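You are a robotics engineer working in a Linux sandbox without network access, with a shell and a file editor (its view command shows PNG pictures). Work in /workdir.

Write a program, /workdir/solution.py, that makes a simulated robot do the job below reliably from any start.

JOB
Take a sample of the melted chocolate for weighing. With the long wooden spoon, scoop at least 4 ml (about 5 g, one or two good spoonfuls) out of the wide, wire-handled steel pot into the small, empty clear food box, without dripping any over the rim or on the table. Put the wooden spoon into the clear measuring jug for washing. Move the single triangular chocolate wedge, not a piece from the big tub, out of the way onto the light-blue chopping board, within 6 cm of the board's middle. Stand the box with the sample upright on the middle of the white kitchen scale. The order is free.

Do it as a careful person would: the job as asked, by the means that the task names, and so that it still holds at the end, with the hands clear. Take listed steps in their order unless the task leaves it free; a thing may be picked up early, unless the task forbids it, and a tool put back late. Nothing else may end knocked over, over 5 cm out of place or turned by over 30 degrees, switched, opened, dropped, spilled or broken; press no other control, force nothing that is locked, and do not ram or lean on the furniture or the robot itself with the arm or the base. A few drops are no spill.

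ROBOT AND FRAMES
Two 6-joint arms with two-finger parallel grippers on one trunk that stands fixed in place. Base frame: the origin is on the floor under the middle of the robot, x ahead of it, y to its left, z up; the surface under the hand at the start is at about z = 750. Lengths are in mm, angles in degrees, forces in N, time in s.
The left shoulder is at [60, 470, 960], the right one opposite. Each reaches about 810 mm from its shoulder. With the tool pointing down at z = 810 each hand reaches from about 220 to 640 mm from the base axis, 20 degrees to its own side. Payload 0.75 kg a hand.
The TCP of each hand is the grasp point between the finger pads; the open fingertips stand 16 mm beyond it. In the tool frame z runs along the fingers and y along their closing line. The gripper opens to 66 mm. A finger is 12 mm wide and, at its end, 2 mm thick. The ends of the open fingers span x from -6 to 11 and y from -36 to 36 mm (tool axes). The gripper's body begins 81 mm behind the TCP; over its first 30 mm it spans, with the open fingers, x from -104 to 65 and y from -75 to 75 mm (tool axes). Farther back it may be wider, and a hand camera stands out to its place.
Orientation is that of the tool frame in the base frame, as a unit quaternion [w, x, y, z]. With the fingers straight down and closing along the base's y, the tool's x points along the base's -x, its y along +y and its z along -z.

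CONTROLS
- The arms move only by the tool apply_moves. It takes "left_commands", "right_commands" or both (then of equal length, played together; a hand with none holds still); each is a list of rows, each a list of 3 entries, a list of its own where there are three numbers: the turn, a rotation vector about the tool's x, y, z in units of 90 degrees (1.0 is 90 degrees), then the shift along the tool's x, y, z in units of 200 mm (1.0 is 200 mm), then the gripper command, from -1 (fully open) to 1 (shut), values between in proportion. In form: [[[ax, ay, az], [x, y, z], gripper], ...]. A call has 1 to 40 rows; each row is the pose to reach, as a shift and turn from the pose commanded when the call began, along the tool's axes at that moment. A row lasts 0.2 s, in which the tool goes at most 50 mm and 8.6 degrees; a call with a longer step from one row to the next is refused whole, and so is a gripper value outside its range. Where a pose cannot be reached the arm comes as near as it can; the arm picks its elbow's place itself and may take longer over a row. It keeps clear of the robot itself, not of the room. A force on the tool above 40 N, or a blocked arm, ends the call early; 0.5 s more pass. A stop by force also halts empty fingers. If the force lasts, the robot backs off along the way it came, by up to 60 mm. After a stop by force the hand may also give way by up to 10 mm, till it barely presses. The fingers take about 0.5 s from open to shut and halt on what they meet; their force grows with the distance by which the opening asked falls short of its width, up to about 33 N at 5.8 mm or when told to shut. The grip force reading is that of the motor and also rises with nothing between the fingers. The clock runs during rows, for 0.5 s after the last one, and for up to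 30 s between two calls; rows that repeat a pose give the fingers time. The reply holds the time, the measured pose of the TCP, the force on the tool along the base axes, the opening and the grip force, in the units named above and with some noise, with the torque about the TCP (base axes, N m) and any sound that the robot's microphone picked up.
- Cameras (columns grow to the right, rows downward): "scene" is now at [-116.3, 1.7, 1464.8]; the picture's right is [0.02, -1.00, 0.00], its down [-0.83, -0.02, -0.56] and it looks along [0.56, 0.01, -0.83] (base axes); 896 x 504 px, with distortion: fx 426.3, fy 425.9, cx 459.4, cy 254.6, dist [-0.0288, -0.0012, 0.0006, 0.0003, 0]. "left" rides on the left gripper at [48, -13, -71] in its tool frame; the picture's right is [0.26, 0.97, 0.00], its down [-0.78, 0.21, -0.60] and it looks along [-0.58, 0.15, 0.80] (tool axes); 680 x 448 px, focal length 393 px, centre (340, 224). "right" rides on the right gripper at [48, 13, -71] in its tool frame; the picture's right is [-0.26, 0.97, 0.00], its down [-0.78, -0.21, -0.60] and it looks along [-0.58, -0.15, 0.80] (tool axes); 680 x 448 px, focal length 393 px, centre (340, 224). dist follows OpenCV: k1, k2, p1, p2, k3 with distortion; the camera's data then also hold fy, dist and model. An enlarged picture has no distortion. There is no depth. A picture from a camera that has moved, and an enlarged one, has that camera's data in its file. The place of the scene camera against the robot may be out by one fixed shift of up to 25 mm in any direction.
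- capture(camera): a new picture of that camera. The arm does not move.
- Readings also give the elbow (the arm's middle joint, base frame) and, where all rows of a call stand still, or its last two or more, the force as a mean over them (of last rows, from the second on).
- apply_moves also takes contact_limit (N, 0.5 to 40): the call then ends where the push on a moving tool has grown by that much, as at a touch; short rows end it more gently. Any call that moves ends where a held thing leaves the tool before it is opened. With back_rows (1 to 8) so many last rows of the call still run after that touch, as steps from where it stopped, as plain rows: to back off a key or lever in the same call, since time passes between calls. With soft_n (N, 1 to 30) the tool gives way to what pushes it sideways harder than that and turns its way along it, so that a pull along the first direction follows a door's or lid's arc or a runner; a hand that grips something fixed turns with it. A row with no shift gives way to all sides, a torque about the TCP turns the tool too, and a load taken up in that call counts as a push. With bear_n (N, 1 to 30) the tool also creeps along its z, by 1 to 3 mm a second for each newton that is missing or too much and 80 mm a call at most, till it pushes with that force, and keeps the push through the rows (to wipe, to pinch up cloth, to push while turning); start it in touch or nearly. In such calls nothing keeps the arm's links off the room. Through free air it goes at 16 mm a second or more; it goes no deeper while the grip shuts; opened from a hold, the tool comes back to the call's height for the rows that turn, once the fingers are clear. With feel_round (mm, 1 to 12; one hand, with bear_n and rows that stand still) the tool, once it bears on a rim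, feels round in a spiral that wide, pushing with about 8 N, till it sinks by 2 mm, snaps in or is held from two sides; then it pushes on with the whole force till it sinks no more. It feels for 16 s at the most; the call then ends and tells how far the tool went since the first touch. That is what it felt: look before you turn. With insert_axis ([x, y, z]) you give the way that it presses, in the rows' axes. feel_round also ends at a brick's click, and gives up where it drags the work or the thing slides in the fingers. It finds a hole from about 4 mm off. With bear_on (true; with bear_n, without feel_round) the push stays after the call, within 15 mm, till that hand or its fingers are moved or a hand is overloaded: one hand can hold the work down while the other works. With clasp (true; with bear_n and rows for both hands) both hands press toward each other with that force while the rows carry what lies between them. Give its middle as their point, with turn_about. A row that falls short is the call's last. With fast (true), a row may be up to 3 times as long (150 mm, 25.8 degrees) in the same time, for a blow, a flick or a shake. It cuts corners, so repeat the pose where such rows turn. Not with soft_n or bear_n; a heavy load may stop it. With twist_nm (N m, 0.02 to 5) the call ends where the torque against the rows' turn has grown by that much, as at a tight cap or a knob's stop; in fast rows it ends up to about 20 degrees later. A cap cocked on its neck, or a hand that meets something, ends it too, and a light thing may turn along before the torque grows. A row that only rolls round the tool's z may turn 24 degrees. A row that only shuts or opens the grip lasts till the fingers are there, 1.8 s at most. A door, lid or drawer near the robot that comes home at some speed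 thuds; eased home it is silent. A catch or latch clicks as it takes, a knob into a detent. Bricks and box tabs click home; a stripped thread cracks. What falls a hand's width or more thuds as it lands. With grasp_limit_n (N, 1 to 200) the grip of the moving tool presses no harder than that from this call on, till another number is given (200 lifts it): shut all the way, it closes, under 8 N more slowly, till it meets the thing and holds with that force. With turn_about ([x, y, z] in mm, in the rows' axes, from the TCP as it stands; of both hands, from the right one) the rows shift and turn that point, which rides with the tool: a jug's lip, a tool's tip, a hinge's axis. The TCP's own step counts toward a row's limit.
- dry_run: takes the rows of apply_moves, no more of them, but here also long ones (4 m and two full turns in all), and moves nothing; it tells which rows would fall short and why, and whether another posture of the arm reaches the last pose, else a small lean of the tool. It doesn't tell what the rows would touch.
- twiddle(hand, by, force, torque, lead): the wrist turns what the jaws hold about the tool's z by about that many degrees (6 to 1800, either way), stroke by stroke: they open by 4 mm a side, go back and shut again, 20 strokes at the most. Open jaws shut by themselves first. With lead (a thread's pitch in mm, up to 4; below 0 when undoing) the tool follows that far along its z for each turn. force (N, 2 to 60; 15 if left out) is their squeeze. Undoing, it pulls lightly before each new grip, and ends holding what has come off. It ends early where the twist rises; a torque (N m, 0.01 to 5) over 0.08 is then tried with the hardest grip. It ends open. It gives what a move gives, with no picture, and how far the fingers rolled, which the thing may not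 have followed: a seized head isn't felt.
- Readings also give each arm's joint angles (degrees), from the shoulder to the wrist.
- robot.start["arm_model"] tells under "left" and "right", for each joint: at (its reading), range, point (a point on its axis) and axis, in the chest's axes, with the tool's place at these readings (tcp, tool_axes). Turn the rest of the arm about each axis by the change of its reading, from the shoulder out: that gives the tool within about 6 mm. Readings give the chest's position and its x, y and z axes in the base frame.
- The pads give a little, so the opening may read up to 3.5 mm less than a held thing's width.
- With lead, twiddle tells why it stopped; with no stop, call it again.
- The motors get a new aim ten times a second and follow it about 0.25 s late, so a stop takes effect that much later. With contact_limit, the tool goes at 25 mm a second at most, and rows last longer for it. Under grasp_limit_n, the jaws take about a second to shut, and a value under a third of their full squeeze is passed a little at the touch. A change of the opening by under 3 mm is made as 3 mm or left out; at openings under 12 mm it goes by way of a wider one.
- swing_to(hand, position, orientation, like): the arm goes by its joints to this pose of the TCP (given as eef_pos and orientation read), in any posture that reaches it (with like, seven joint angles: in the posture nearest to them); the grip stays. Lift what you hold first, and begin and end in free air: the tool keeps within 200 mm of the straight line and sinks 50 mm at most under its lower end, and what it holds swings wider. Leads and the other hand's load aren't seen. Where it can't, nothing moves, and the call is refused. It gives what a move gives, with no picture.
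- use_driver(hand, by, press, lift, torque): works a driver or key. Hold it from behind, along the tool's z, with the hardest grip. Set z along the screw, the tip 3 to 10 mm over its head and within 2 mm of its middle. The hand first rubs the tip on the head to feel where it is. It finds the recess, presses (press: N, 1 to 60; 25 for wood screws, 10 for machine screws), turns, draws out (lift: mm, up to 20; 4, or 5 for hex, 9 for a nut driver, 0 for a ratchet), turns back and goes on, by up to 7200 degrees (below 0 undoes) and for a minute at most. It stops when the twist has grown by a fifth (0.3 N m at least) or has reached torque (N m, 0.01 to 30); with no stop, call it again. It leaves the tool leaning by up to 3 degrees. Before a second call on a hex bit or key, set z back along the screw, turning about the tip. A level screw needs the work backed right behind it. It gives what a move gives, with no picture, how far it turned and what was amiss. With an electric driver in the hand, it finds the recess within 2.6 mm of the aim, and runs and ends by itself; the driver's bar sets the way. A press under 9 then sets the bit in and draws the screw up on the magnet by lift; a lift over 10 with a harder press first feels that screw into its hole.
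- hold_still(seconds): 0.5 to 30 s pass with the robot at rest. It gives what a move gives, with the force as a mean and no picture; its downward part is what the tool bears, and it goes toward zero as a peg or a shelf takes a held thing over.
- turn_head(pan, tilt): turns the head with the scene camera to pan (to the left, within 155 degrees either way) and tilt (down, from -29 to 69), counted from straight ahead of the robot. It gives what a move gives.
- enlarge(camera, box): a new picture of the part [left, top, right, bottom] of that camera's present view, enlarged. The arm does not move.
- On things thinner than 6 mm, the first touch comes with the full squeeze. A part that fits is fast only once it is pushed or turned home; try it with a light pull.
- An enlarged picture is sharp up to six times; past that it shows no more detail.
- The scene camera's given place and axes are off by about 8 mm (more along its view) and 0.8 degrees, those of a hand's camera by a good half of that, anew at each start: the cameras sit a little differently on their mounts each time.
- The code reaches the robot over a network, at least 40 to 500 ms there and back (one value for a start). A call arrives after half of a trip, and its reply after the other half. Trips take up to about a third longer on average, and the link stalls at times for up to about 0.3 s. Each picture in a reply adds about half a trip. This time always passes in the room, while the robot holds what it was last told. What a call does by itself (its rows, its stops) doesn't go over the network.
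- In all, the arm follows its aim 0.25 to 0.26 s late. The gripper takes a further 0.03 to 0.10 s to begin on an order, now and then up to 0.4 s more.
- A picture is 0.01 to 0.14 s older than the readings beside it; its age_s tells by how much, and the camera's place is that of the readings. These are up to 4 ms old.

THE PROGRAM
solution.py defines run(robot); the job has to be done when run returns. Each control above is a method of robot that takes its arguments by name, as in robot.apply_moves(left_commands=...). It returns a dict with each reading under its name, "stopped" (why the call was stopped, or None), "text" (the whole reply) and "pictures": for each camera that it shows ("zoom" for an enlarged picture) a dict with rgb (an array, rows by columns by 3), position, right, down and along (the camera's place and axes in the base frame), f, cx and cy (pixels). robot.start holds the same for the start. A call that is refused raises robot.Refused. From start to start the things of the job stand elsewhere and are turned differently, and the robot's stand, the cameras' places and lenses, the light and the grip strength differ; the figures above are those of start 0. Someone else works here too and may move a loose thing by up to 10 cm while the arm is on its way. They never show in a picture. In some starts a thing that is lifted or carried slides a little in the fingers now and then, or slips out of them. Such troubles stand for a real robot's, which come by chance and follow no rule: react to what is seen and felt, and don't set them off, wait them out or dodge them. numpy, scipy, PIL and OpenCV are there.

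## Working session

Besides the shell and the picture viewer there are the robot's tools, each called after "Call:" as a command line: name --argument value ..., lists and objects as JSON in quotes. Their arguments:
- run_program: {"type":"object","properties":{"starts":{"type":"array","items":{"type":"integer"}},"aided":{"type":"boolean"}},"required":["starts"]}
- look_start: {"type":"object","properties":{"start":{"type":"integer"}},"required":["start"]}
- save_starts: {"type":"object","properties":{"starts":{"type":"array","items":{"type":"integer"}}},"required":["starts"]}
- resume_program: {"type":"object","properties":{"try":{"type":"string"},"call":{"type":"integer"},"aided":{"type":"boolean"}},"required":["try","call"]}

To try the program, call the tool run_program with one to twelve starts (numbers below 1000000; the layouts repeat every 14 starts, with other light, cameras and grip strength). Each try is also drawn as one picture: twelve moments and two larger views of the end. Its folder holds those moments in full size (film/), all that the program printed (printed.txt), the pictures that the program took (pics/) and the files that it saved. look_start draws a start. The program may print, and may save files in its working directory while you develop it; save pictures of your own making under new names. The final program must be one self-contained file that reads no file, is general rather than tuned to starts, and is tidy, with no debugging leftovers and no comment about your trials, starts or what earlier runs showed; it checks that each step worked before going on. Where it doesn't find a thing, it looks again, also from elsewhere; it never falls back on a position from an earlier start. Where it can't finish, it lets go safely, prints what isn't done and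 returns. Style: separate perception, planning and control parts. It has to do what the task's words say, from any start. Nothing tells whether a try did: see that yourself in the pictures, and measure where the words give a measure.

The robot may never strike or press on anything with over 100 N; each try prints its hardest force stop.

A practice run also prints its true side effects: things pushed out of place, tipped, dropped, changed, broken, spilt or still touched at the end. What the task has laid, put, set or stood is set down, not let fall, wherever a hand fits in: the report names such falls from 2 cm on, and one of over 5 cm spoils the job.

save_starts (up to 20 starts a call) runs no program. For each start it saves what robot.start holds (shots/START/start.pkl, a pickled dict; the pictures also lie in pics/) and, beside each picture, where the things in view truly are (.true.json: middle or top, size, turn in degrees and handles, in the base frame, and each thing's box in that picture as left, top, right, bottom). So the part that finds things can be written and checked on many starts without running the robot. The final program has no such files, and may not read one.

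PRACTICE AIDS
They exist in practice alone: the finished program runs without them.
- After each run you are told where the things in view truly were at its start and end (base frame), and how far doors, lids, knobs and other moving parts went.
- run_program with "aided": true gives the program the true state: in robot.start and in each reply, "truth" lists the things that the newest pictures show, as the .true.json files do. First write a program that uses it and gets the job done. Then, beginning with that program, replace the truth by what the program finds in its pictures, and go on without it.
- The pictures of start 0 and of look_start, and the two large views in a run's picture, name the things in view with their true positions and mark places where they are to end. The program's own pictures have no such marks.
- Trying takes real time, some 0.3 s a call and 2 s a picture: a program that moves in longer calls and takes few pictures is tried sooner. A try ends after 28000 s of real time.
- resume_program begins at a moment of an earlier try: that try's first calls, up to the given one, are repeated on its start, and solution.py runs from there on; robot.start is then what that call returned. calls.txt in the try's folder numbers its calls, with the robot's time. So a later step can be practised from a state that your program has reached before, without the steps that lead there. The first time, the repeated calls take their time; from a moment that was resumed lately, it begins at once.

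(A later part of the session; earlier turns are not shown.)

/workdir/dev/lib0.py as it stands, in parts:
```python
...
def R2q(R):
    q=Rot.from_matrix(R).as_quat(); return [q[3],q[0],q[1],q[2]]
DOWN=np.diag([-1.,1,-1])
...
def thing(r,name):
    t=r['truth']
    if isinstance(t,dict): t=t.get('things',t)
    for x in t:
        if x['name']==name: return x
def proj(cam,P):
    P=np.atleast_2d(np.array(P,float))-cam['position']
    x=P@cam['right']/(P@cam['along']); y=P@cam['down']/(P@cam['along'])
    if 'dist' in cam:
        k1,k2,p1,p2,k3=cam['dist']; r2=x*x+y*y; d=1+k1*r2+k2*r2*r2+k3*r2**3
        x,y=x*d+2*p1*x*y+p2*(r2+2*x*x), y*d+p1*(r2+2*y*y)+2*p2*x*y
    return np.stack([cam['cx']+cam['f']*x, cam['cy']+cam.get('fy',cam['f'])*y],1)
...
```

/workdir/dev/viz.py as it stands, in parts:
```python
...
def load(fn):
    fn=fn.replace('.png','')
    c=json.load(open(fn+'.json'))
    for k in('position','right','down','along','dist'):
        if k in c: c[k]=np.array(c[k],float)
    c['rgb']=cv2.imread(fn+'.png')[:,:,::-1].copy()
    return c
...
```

View /workdir/pics/a.png

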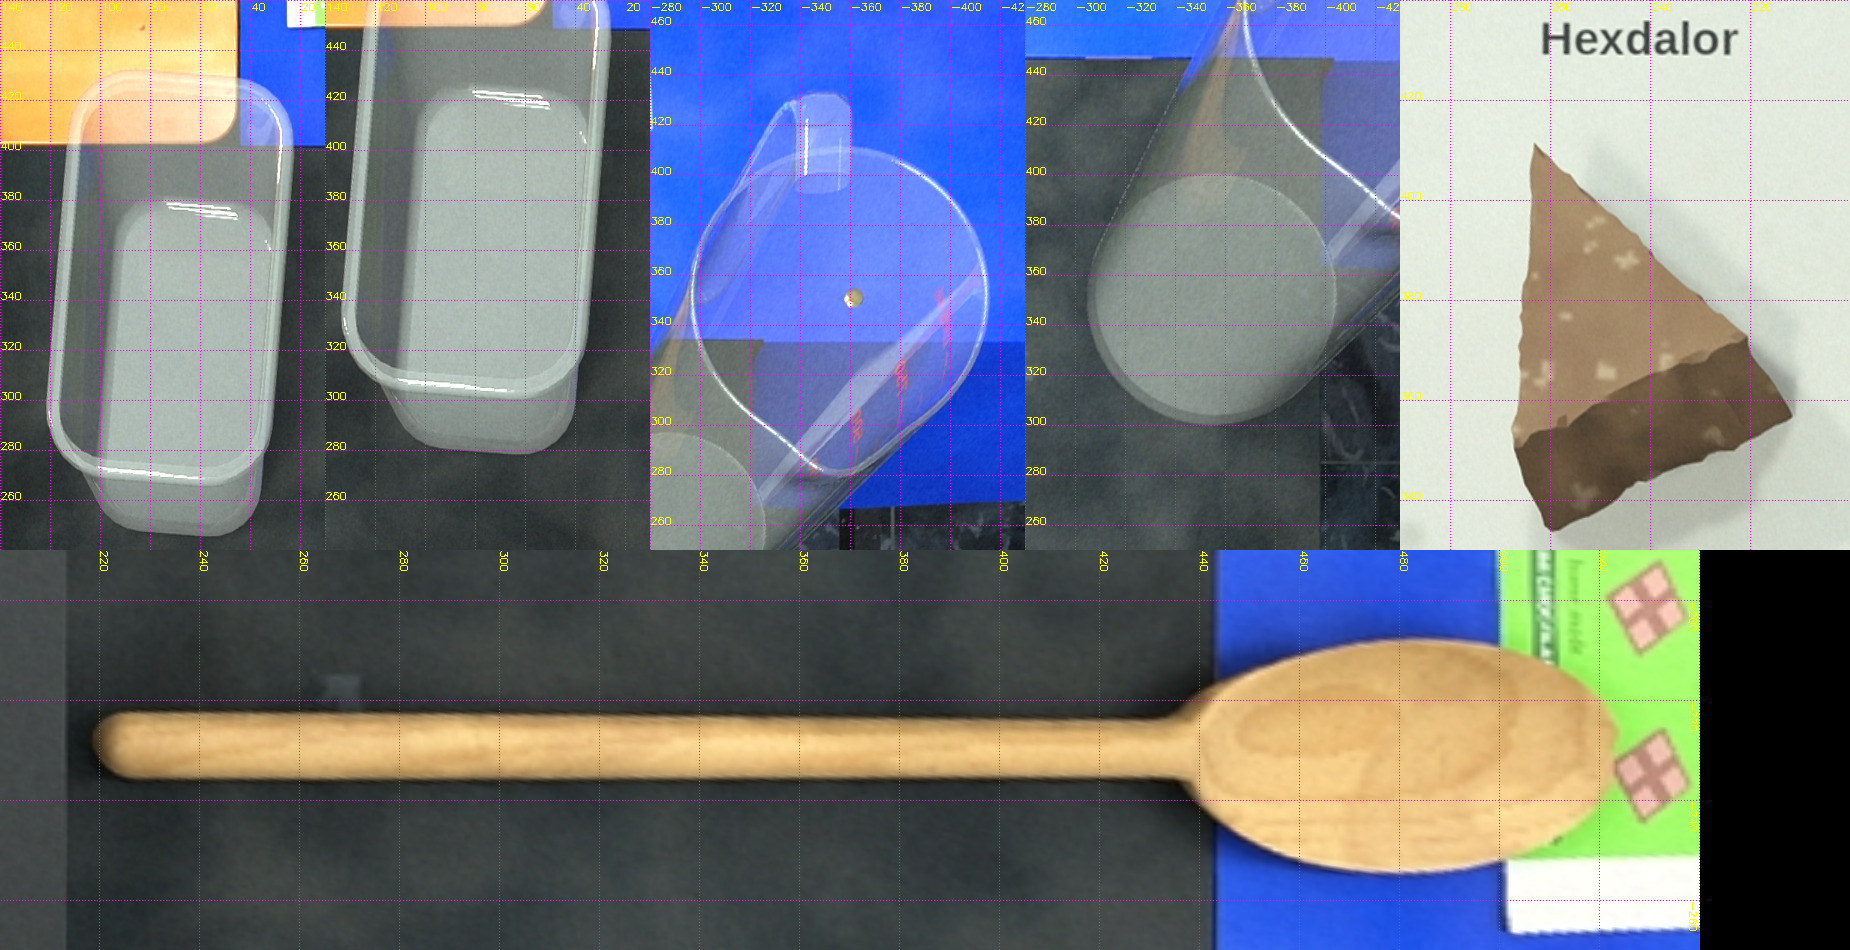

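View /workdir/pics/b.png

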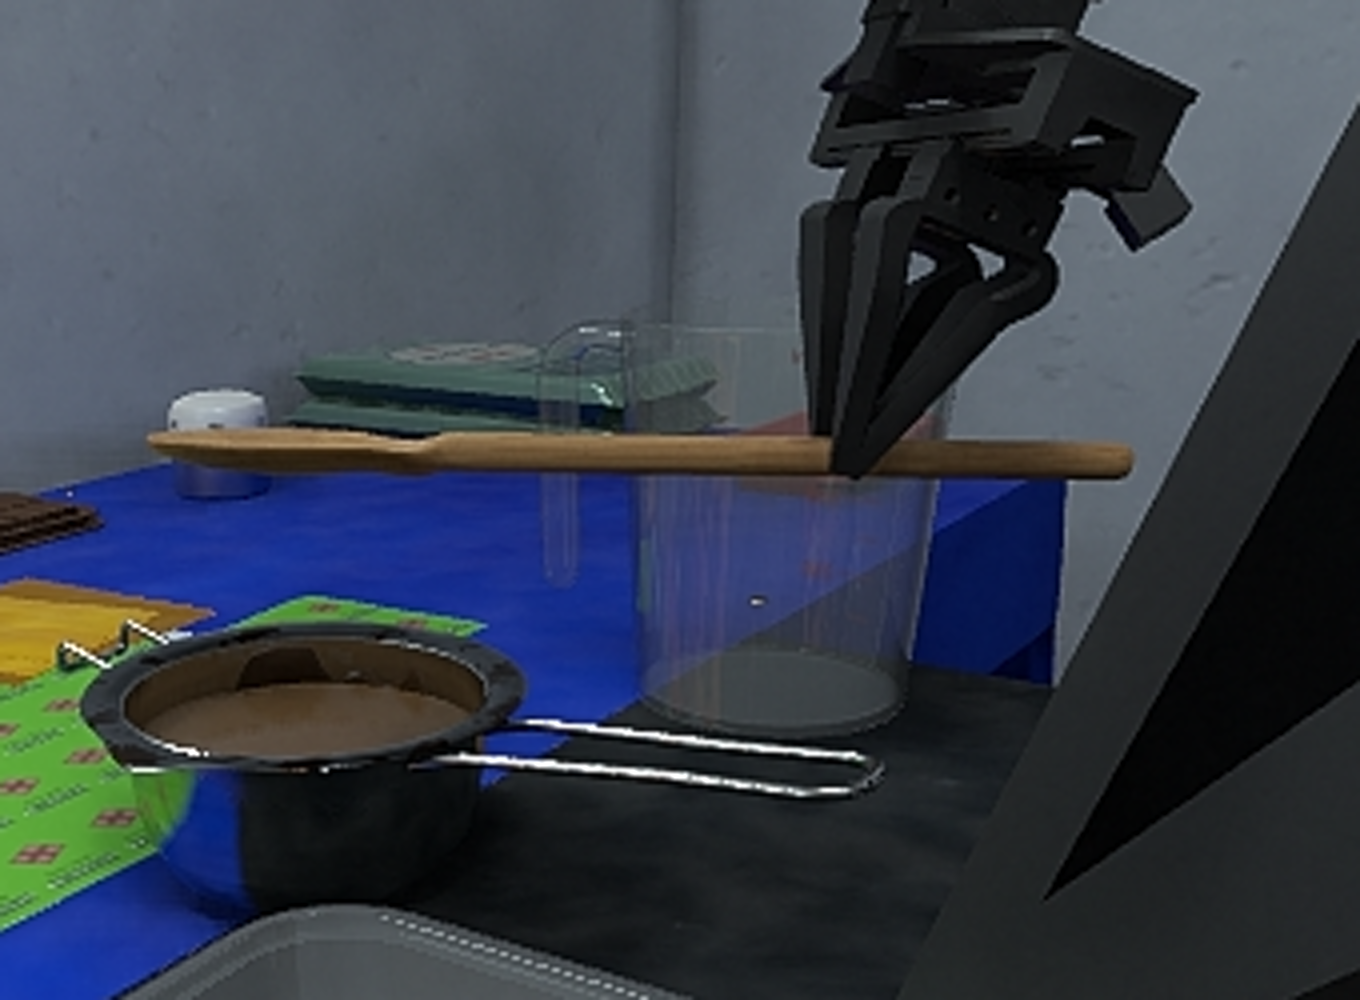

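```bash
cd /workdir; ls; ls dev runs shots | head -80; cat dev/lib0.py; cat dev/lib1.py
```

```text
dev
pics
runs
shots
solution.py
start0
dev:
cal0.py
lib0.py
lib1.py
mont.py
viz.py

runs:
002_start0
003_start0
004_start0
005_start0
006_start0
007_start0
007_start1
008_start0
009_start0
010_start0
011_start0
011_start2
011_start3
011_start9

shots:
0
1
10
11
12
13
14
15
16
17
18
19
2
3
4
5
6
7
8
9
import numpy as np, pickle, json
from scipy.spatial.transform import Rotation as Rot
np.set_printoptions(precision=1, suppress=True, linewidth=200)
def q2R(q): return Rot.from_quat([q[1],q[2],q[3],q[0]]).as_matrix()
def R2q(R):
    q=Rot.from_matrix(R).as_quat(); return [q[3],q[0],q[1],q[2]]
DOWN=np.diag([-1.,1,-1])
def rz(a): return Rot.from_euler('z',a,degrees=True).as_matrix()
def ry(a): return Rot.from_euler('y',a,degrees=True).as_matrix()
def rx(a): return Rot.from_euler('x',a,degrees=True).as_matrix()
class Arm:
    def __init__(s,robot,side):
        s.robot=robot; s.side=side; s.last=robot.start
        s.p=np.array(robot.start[side+'_eef_pos'],float); s.R=q2R(robot.start[side+'_orientation']); s.g=-1.
    def meas(s):
        return np.array(s.last[s.side+'_eef_pos'],float), q2R(s.last[s.side+'_orientation'])
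    def row(s,p,R,g):
        return [(Rot.from_matrix(s.R.T@R).as_rotvec(degrees=True)/90).tolist(), (s.R.T@(p-s.p)/200).tolist(), float(g)]
    def path(s,poses,**kw):
        for i in range(0,len(poses),40):
            ch=poses[i:i+40]
            r=s.robot.apply_moves(**{s.side+'_commands':[s.row(*c) for c in ch]},**kw)
            s.last=r; s.p,s.R,s.g=ch[-1]
            if r['stopped']: print('STOPPED',r['stopped']); break
        return r
    def line(s,p,R,g,v=30,w=6,p0=None,R0=None):
        p0=s.p if p0 is None else p0; R0=s.R if R0 is None else R0
        rv=Rot.from_matrix(R0.T@R).as_rotvec(degrees=True)
        n=int(max(1,np.ceil(np.linalg.norm(p-p0)/v),np.ceil(np.linalg.norm(rv)/w)))
        return [(p0+(p-p0)*k/n, R0@Rot.from_rotvec(rv*k/n,degrees=True).as_matrix(), g) for k in range(1,n+1)]
    def go(s,p=None,R=None,g=None,v=30,w=6,hold=0,tag='',**kw):
        p=s.p if p is None else np.array(p,float); R=s.R if R is None else R; g=s.g if g is None else g
        r=s.path(s.line(p,R,g,v,w)+[(p,R,g)]*hold,**kw); s.show(tag); return r
    def show(s,tag=''):
        p,R=s.meas(); r=s.last
        print(tag,s.side,'t',r['time_s'],'cmd',s.p,'err',p-s.p,'rot',Rot.from_matrix(R@s.R.T).as_rotvec(degrees=True),'F',r[s.side+'_force'],'w',r[s.side+'_gripper_width'],r[s.side+'_finger_force'],'q',r[s.side+'_joint angles'])
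def thing(r,name):
    t=r['truth']
    if isinstance(t,dict): t=t.get('things',t)
    for x in t:
        if x['name']==name: return x
def proj(cam,P):
    P=np.atleast_2d(np.array(P,float))-cam['position']
    x=P@cam['right']/(P@cam['along']); y=P@cam['down']/(P@cam['along'])
    if 'dist' in cam:
        k1,k2,p1,p2,k3=cam['dist']; r2=x*x+y*y; d=1+k1*r2+k2*r2*r2+k3*r2**3
        x,y=x*d+2*p1*x*y+p2*(r2+2*x*x), y*d+p1*(r2+2*y*y)+2*p2*x*y
    return np.stack([cam['cx']+cam['f']*x, cam['cy']+cam.get('fy',cam['f'])*y],1)
def tbox(cam,t,m=12):
    c=np.array(t['centre']); s=np.array(t['size'])/2
    P=[c+rz(t['yaw'])@(s*[a,b,d]) for a in(-1,1) for b in(-1,1) for d in(-1,1)]
    u=proj(cam,P); return [int(u[:,0].min()-m),int(u[:,1].min()-m),int(u[:,0].max()+m),int(u[:,1].max()+m)]
class Kin:
    def __init__(s,robot,side):
        m=robot.start['arm_model'][side]; idx=[0,1,3,4,5,6]
        s.at=np.array(m['at'])[idx]; s.rng=np.array(m['range'])[idx]
        c=np.array(robot.start['chest position'])
        s.pt=np.array(m['point'])[idx]+c; s.ax=np.array(m['axis'])[idx]; s.ax/=np.linalg.norm(s.ax,axis=1)[:,None]
        s.p0=np.array(m['tcp'])+c; s.R0=Rot.from_matrix(np.array(m['tool_axes']).T).as_matrix()
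    def fk(s,q,jac=False):
        R=np.eye(3); t=np.zeros(3); A=[];P=[]
        for a,p,d in zip(s.ax,s.pt,np.radians(q-s.at)):
            A.append(R@a); P.append(R@p+t)
            Q=Rot.from_rotvec(a*d).as_matrix(); t=t+R@(p-Q@p); R=R@Q
        p=R@s.p0+t
        if jac: return p,R@s.R0,np.vstack([np.cross(A,p-np.array(P)).T,np.array(A).T*200])*np.pi/180
        return p,R@s.R0
    def ik(s,p,R,q):
        q=np.array(q,float)
        for _ in range(60):
            a,B,J=s.fk(q,True); e=np.r_[p-a,Rot.from_matrix(R@B.T).as_rotvec()*200]
            if np.abs(e).max()<0.01: break
            d=np.linalg.solve(J.T@J+1e-3*np.eye(6),J.T@e); q+=d*min(1,20/np.abs(d).max())
        return q
def joints(r,side): return np.array(r[side+'_joint angles'])[[0,1,3,4,5,6]]
def settle(a,p,R,n=3,tol=1.5,gain=0.8,tag='settle',**kw):
    for i in range(n):
        m,M=a.meas(); e=np.array(p)-m; rv=Rot.from_matrix(R@M.T).as_rotvec()
        if np.linalg.norm(e)<tol: break
        a.go(a.p+gain*e,Rot.from_rotvec(rv*gain).as_matrix()@a.R,tag=tag,**kw)
def zoomat(robot,cam,P,half):
    u=proj(cam,P)[0]
    return robot.enlarge(camera='scene',box=[int(u[0]-half*16/9),int(u[1]-half),int(u[0]+half*16/9),int(u[1]+half)])
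def lookat(pos,target,side,up):
    # tool pose so that the hand camera at pos looks at target
    sg=1 if side=='right' else -1
    C=np.array([[-0.26*sg,0.97,0],[-0.78,-0.21*sg,-0.6],[-0.58,-0.15*sg,0.8]]).T
    C=Rot.from_matrix(C).as_matrix()
    a=np.array(target,float)-pos; a/=np.linalg.norm(a); d=np.array(up,float); d=d-a*(a@d); d/=np.linalg.norm(d)
    W=np.stack([np.cross(d,a),d,a],1); R=W@C.T
    return np.array(pos)-R@np.array([48,13*sg,-71]),R
LAG_UP=np.array([-0.25,-0.05,-0.28,-0.37,-0.35,-0.22]); LAG_DN=np.array([0.25,1.75,0.85,0.28,0.28,0.27])
class Arm2:
    def __init__(s,robot,side,model=None):
        s.robot=robot; s.side=side; s.K=Kin(robot if model is None else model,side); s.read(robot.start)
        s.cp,s.cR=s.p.copy(),s.R.copy(); s.g=-1.; s.lag=np.zeros(6); s.bias=np.zeros(6)
    def read(s,r):
        s.last=r; s.q=joints(r,s.side); s.p=np.array(r[s.side+'_eef_pos'],float); s.R=q2R(r[s.side+'_orientation']); s.q=s.K.ik(s.p,s.R,s.q)
    def swing(s,p,R):
        q=s.K.ik(np.array(p,float),R,s.q)
        r=s.robot.swing_to(hand=s.side,position=list(map(float,p)),orientation=R2q(R),like=np.insert(q,2,0).tolist()); s.read(r)
        s.cp,s.cR=np.array(p,float),R; s.lag=s.q-q; s.bias[:]=0; return r
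    def follow(s,poses,g=None,tag='',**kw):
        if g is not None: s.g=g
        for i in range(0,len(poses),40):
            q=s.q.copy(); rows=[]; lag=s.q-s.K.ik(s.cp,s.cR,s.q); pl=np.zeros(6); pp,pR=s.cp,s.cR; moved=np.zeros(6)
            for p,R in poses[i:i+40]:
                qd=s.K.ik(p,R,q); d=qd-q
                tgt=np.where(d>0,LAG_UP,LAG_DN)+s.bias
                lag=lag+np.clip(np.abs(d)/0.15,0,1)*(tgt-lag)
                moved=np.where(np.abs(d)>0.15,1,moved)
                q=qd; cp,cR=s.K.fk(qd-lag)
                rows.append([(Rot.from_matrix(s.cR.T@cR).as_rotvec(degrees=True)/90).tolist(),(s.cR.T@(cp-s.cp)/200).tolist(),float(s.g)])
            r=s.robot.apply_moves(**{s.side+'_commands':rows},**kw); s.read(r)
            if r['stopped'] or 'short' in r['text']:
                print('STOP',r['stopped'],[l for l in r['text'].split('\n') if 'short' in l]); s.cp,s.cR=s.p.copy(),s.R.copy(); break
            s.cp,s.cR=cp,cR; s.bias+=0.5*moved*(s.q-qd)
        p,R=poses[-1]
        print(tag,s.side,'t',r['time_s'],'des',p,'err',s.p-p,'rot',Rot.from_matrix(s.R@R.T).as_rotvec(degrees=True),'F',r[s.side+'_force'],'w',r[s.side+'_gripper_width'],r[s.side+'_finger_force'],'q',s.q,'bias',s.bias, [l for l in r['text'].split('\n') if 'sound' in l or 'heard' in l])
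        return r
    def line(s,p,R,v=30,w=5,p0=None,R0=None):
        p0=s.p if p0 is None else p0; R0=s.R if R0 is None else R0
        rv=Rot.from_matrix(R0.T@R).as_rotvec(degrees=True)
        n=int(max(1,np.ceil(np.linalg.norm(p-p0)/v),np.ceil(np.linalg.norm(rv)/w)))
        return [(p0+(p-p0)*k/n, R0@Rot.from_rotvec(rv*k/n,degrees=True).as_matrix()) for k in range(1,n+1)]
    def go(s,p=None,R=None,v=30,w=5,**kw):
        p=s.p if p is None else np.array(p,float); R=s.R if R is None else R
        return s.follow(s.line(p,R,v,w),**kw)
    def grip(s,g,n=4,**kw):
        s.g=g; r=s.robot.apply_moves(**{s.side+'_commands':[[[0,0,0],[0,0,0],g]]*n},**kw); s.read(r)
        print('grip',r[s.side+'_gripper_width'],r[s.side+'_finger_force'],r[s.side+'_force'],s.p); return r
def spoon_truth(r):
    t=thing(r,'wooden spoon')
    if t is None: return None
    c=np.array(t['centre']); h=np.array(t['handles'][0]); return c,h,t
def SR(az,pitch,roll=0): return rz(az)@ry(pitch)@rx(roll)
class Held:
    def __init__(s,A,tip,R): s.A=A; s.t=A.R.T@(tip-A.p); s.Q=A.R.T@R
    def tool(s,tip,R): T=R@s.Q.T; return np.array(tip,float)-T@s.t,T
    def now(s): return s.A.p+s.A.R@s.t, s.A.R@s.Q
    def path(s,way,v=10,w=3,**kw):
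        p0,R0=s.now(); out=[]
        for p,R in way:
            p=np.array(p,float); out+=[s.tool(*x) for x in s.A.line(p,R,v,w,p0,R0)]; p0,R0=p,R
        return s.A.follow(out,**kw)
```

View /workdir/start0/pics/000_scene.png

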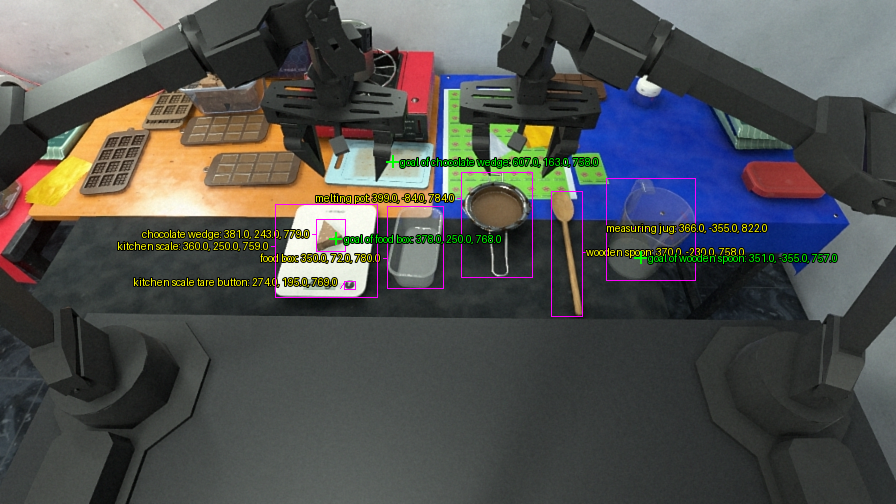

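```bash
cd /workdir; cat dev/viz.py dev/mont.py dev/cal0.py; ls shots/0 shots/0/pics; python3 - <<'E'
import json,glob
for s in range(14):
    t=json.load(open(f'shots/{s}/pics/'+[f for f in __import__('os').listdir(f'shots/{s}/pics') if 'scene.true' in f][0]))
    if isinstance(t,dict): t=t.get('things',t)
    o=[]
    for x in t:
        c=x.get('centre',x.get('top'))
        if 'button' in x['name']: continue
        o.append(f"{x['name'].split()[-1][:5]}({c[0]:.0f},{c[1]:.0f},{x.get('yaw',0):.0f})")
    print(s,' '.join(sorted(o)))
print(json.dumps(t)[:3000])
E
```

```text
import sys; sys.path.insert(0,'/workdir/dev')
from lib0 import *
import cv2
def load(fn):
    fn=fn.replace('.png','')
    c=json.load(open(fn+'.json'))
    for k in('position','right','down','along','dist'):
        if k in c: c[k]=np.array(c[k],float)
    c['rgb']=cv2.imread(fn+'.png')[:,:,::-1].copy()
    return c
def rect(c,z,x0,x1,y0,y1,s=1.0):
    xs=np.arange(x1,x0,-s); ys=np.arange(y1,y0,-s)
    X,Y=np.meshgrid(xs,ys,indexing='ij')
    u=proj(c,np.stack([X.ravel(),Y.ravel(),np.full(X.size,z)],1)).astype(np.float32).reshape(X.shape+(2,))
    return cv2.remap(c['rgb'],u[...,0],u[...,1],cv2.INTER_LINEAR)
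def back(c,u,z):
    u=np.atleast_2d(np.array(u,float))
    if 'dist' in c:
        K=np.array([[c['f'],0,c['cx']],[0,c.get('fy',c['f']),c['cy']],[0,0,1]])
        n=cv2.undistortPoints(u[:,None],K,np.array(c['dist']))[:,0]
    else: n=(u-[c['cx'],c['cy']])/c['f']
    d=n[:,:1]*c['right']+n[:,1:]*c['down']+c['along']
    return c['position']+d*((z-c['position'][2])/d[:,2])[:,None]
def save(fn,im): cv2.imwrite(fn,np.ascontiguousarray(im[:,:,::-1]))
import sys
from PIL import Image
# usage: mont.py out cols cellw files...
out=sys.argv[1]; cols=int(sys.argv[2]); w=int(sys.argv[3]); fs=sys.argv[4:]
ims=[Image.open(f).convert('RGB') for f in fs]
ims=[i.resize((w,int(i.height*w/i.width))) if i.width>=i.height else i.resize((int(i.width*w/i.height),w)) for i in ims]
from PIL import ImageDraw
rows=[ims[i:i+cols] for i in range(0,len(ims),cols)]
H=sum(max(i.height for i in r) for r in rows); W=max(sum(i.width for i in r) for r in rows)
m=Image.new('RGB',(W,H)); y=0;k=0
d=ImageDraw.Draw(m)
for r in rows:
    x=0
    for i in r:
        m.paste(i,(x,y)); d.text((x+3,y+3),fs[k].split('/')[-1],fill=(255,255,0)); x+=i.width;k+=1
    y+=max(i.height for i in r)
m.save(out)
import sys; sys.path.insert(0,'/workdir/dev')
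from viz import *
from scipy.optimize import least_squares
d='runs/006_start0/pics/'
C={k:load(d+k+'_zoom') for k in('010','011','012','013','014','015','018')}
obs=[('010',(67,208),(501,28,750.3)),('010',(866,190),(507,-269,750.6)),('014',(353,318),(507,-269,750.6)),('014',(366,234),(550,-281,750.3)),('014',(541,226),(554,-349,750.3)),('014',(479,45),(654,-343,750.3)),('014',(314,52),(650,-276,750.3)),('015',(391,237),(274,195,771)),('018',(393,240),(899,36,750.3))]
def adj(c,x):
    c=dict(c); R=Rot.from_rotvec(x[3:],degrees=True).as_matrix()
    c['position']=c['position']+x[:3]
    for k in('right','down','along'): c[k]=R@c[k]
    return c
def res(x): return np.concatenate([proj(adj(C[k],x),P)[0]-u for k,u,P in obs])
s=least_squares(res,np.zeros(6)); X=s.x
if __name__=='__main__':
    print(s.x.round(2).tolist(),s.fun)
    c=adj(C['010'],X)
    for z in(810,813,816,819):
        print(z,'outer',back(c,[(179,243),(600,248),(388,96),(388,392),(340,41),(419,42)],z)[:,:2].ravel())
    for z in(800,804,808,812):
        print(z,'inner',back(c,[(229,245),(551,243),(388,124),(388,367)],z)[:,:2].ravel())
    for z in(785,790,795,800): print(z,'choc',back(c,[(388,156),(238,262),(540,265)],z)[:,:2].ravel())
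    c=adj(C['012'],X); print('handle end',back(c,[(890,398)],815))
    c=adj(C['014'],X); print('spoon',back(c,[(243,276),(199,340),(333,392),(283,455),(283,447)],763))
shots/0:
pics
start.pkl

shots/0/pics:
000_left.json
000_left.png
000_left.true.json
000_right.json
000_right.png
000_right.true.json
000_scene.json
000_scene.png
000_scene.true.json
0 board(607,163,-93) box(350,72,175) jug(366,-355,0) pan(378,250,-90) pot(399,-84,-91) scale(360,250,-90) spoon(370,-230,0) wedge(381,243,-90)
1 board(657,213,-93) box(461,125,-174) jug(475,-280,0) pan(428,300,-90) pot(529,-50,90) scale(410,300,-90) spoon(420,-180,0) wedge(431,293,-90)
2 board(607,213,-93) box(306,94,2) jug(425,-280,0) pan(378,300,-90) pot(479,-50,90) scale(360,300,-90) spoon(370,-180,0) wedge(381,293,-90)
3 board(607,163,-93) box(335,86,-173) jug(455,-349,0) pan(378,250,-90) pot(432,-100,-86) scale(360,250,-90) spoon(370,-230,0) wedge(381,243,-90)
4 board(607,213,-93) box(330,105,165) jug(425,-280,0) pan(378,300,-90) pot(479,-50,90) scale(360,300,-90) spoon(370,-180,0) wedge(381,293,-90)
5 board(607,213,-93) box(380,120,0) jug(416,-288,-177) pan(378,300,-90) pot(435,-27,-96) scale(360,300,-90) spoon(431,-148,0) wedge(381,293,-90)
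6 board(607,213,-93) board(608,225,-93) box(390,107,176) jug(425,-280,0) pan(378,300,-90) pot(479,-50,90) scale(360,300,-90) spoon(258,-163,-98) wedge(381,293,-90)
7 board(607,213,-93) board(608,225,-93) box(384,112,165) jug(425,-280,0) pan(378,300,-90) pot(479,-50,90) scale(360,300,-90) spoon(292,-181,-88) wedge(381,293,-90)
8 board(657,213,-93) box(397,98,3) jug(415,-290,172) pan(428,300,-90) pot(529,-50,90) scale(410,300,-90) spoon(420,-180,0) wedge(431,293,-90)
9 board(657,213,-93) box(335,82,2) jug(475,-280,0) pan(428,300,-90) pot(469,-63,-90) scale(410,300,-90) spoon(420,-180,0) wedge(431,293,-90)
10 board(607,213,-93) box(324,119,175) jug(457,-293,-5) pan(378,300,-90) pot(473,-38,-102) scale(360,300,-90) spoon(370,-180,0) wedge(381,293,-90)
11 board(607,213,-93) board(608,225,-93) box(361,132,-14) jug(349,-295,9) knob(669,193,0) lever(669,137,0) mould(589,525,2) pan(378,300,-90) pot(386,-25,-85) scale(360,300,-90) spoon(370,-180,0) wedge(381,293,-90)
12 board(607,213,-93) box(365,130,17) jug(420,-241,-89) pan(378,300,-90) pot(479,-50,90) scale(360,300,-90) spoon(275,-132,-95) wedge(381,293,-90)
13 board(657,213,-93) box(352,137,-167) jug(475,-280,0) pan(428,300,-90) pot(529,-50,90) scale(410,300,-90) spoon(403,-165,1) wedge(431,293,-90)
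[{"name": "wooden spoon", "centre": [403.0, -165.0, 758.0], "size": [299.0, 48.0, 16.0], "yaw": 1.0, "tilt": 0, "foot_top_z": [750.0, 766.0], "handles": [[343.0, -165.0, 756.0]], "box": [433, 205, 476, 303]}, {"name": "melting pot", "centre": [529.0, -50.0, 784.0], "size": [131.0, 268.0, 69.0], "yaw": 90.0, "tilt": 0, "foot_top_z": [750.0, 819.0], "box": [369, 169, 429, 253]}, {"name": "food box", "centre": [352.0, 137.0, 780.0], "size": [162.0, 90.0, 61.0], "yaw": -167.0, "tilt": 0, "foot_top_z": [750.0, 811.0], "box": [294, 252, 354, 328]}, {"name": "measuring jug", "centre": [475.0, -280.0, 822.0], "size": [173.0, 120.0, 145.0], "yaw": 0.0, "tilt": 0, "foot_top_z": [750.0, 895.0], "handles": [[555.0, -280.0, 830.0]], "box": [471, 159, 525, 239]}, {"name": "chocolate wedge", "centre": [431.0, 293.0, 779.0], "size": [53.0, 68.0, 23.0], "yaw": -90.0, "tilt": 0, "foot_top_z": [768.0, 791.0], "box": [239, 267, 266, 296]}, {"name": "chopping board", "top": [657.0, 213.0, 758.0], "size": [180.0, 120.0], "yaw": -93.0}, {"name": "kitchen scale pan", "top": [428.0, 300.0, 768.0], "size": [146.0, 140.0], "yaw": -90.0}, {"name": "kitchen scale tare button", "centre": [324.0, 245.0, 769.0], "handles": [[324.0, 245.0, 771.0]], "moves": "slides", "axis": [0.0, 0.0, -1.0], "now": -0.0, "shut_open": [0.0, 2.0], "box": [272, 314, 281, 322]}, {"name": "kitchen scale", "centre": [410.0, 300.0, 759.0], "size": [170.0, 220.0, 18.0], "yaw": -90.0, "tilt": 0, "foot_top_z": [750.0, 768.0], "box": [207, 246, 293, 345]}]
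```

```bash
cd /workdir; cat dev/lib0.py > solution.py; cat >> solution.py <<'E'
def run(robot):
    for s,y in(('left',480),('right',-480)):
        r=robot.swing_to(hand=s,position=[300,y,1080],orientation=R2q(DOWN))
    r=robot.turn_head(pan=0,tilt=55)
    r=robot.capture(camera='scene'); cam=r['pictures']['scene']; D={'scene':cam,'truth':r['truth']}
    rng=np.random.default_rng(int(abs(cam['rgb'].astype(int).sum())%100000))
    def zoom(c,hx,hy):
        u=proj(cam,[[c[0]+a*hx,c[1]+b*hy,z] for a in(-1,1) for b in(-1,1) for z in(750,c[2])])
        box=[int(max(0,u[:,0].min())),int(max(0,u[:,1].min())),int(min(895,u[:,0].max())),int(min(503,u[:,1].max()))]
        return robot.enlarge(camera='scene',box=box)['pictures']['zoom']
    D['L']=zoom((470,220,800),290,240); D['R']=zoom((450,-200,850),290,260)
    for n,h in(('kitchen scale',150),('chocolate wedge',60),('chopping board',150),('food box',130),('melting pot',170),('wooden spoon',190),('measuring jug',120)):
        t=thing(r,n)
        if t is None: print('no',n); continue
        c=np.array(t.get('centre',t.get('top')),float); c[:2]+=rng.uniform(-12,12,2); c[2]=2*c[2]-750
        D[n]=zoom(c,h,h)
    pickle.dump(D,open('survey.pkl','wb'))
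E
```

```text
(no output)
```

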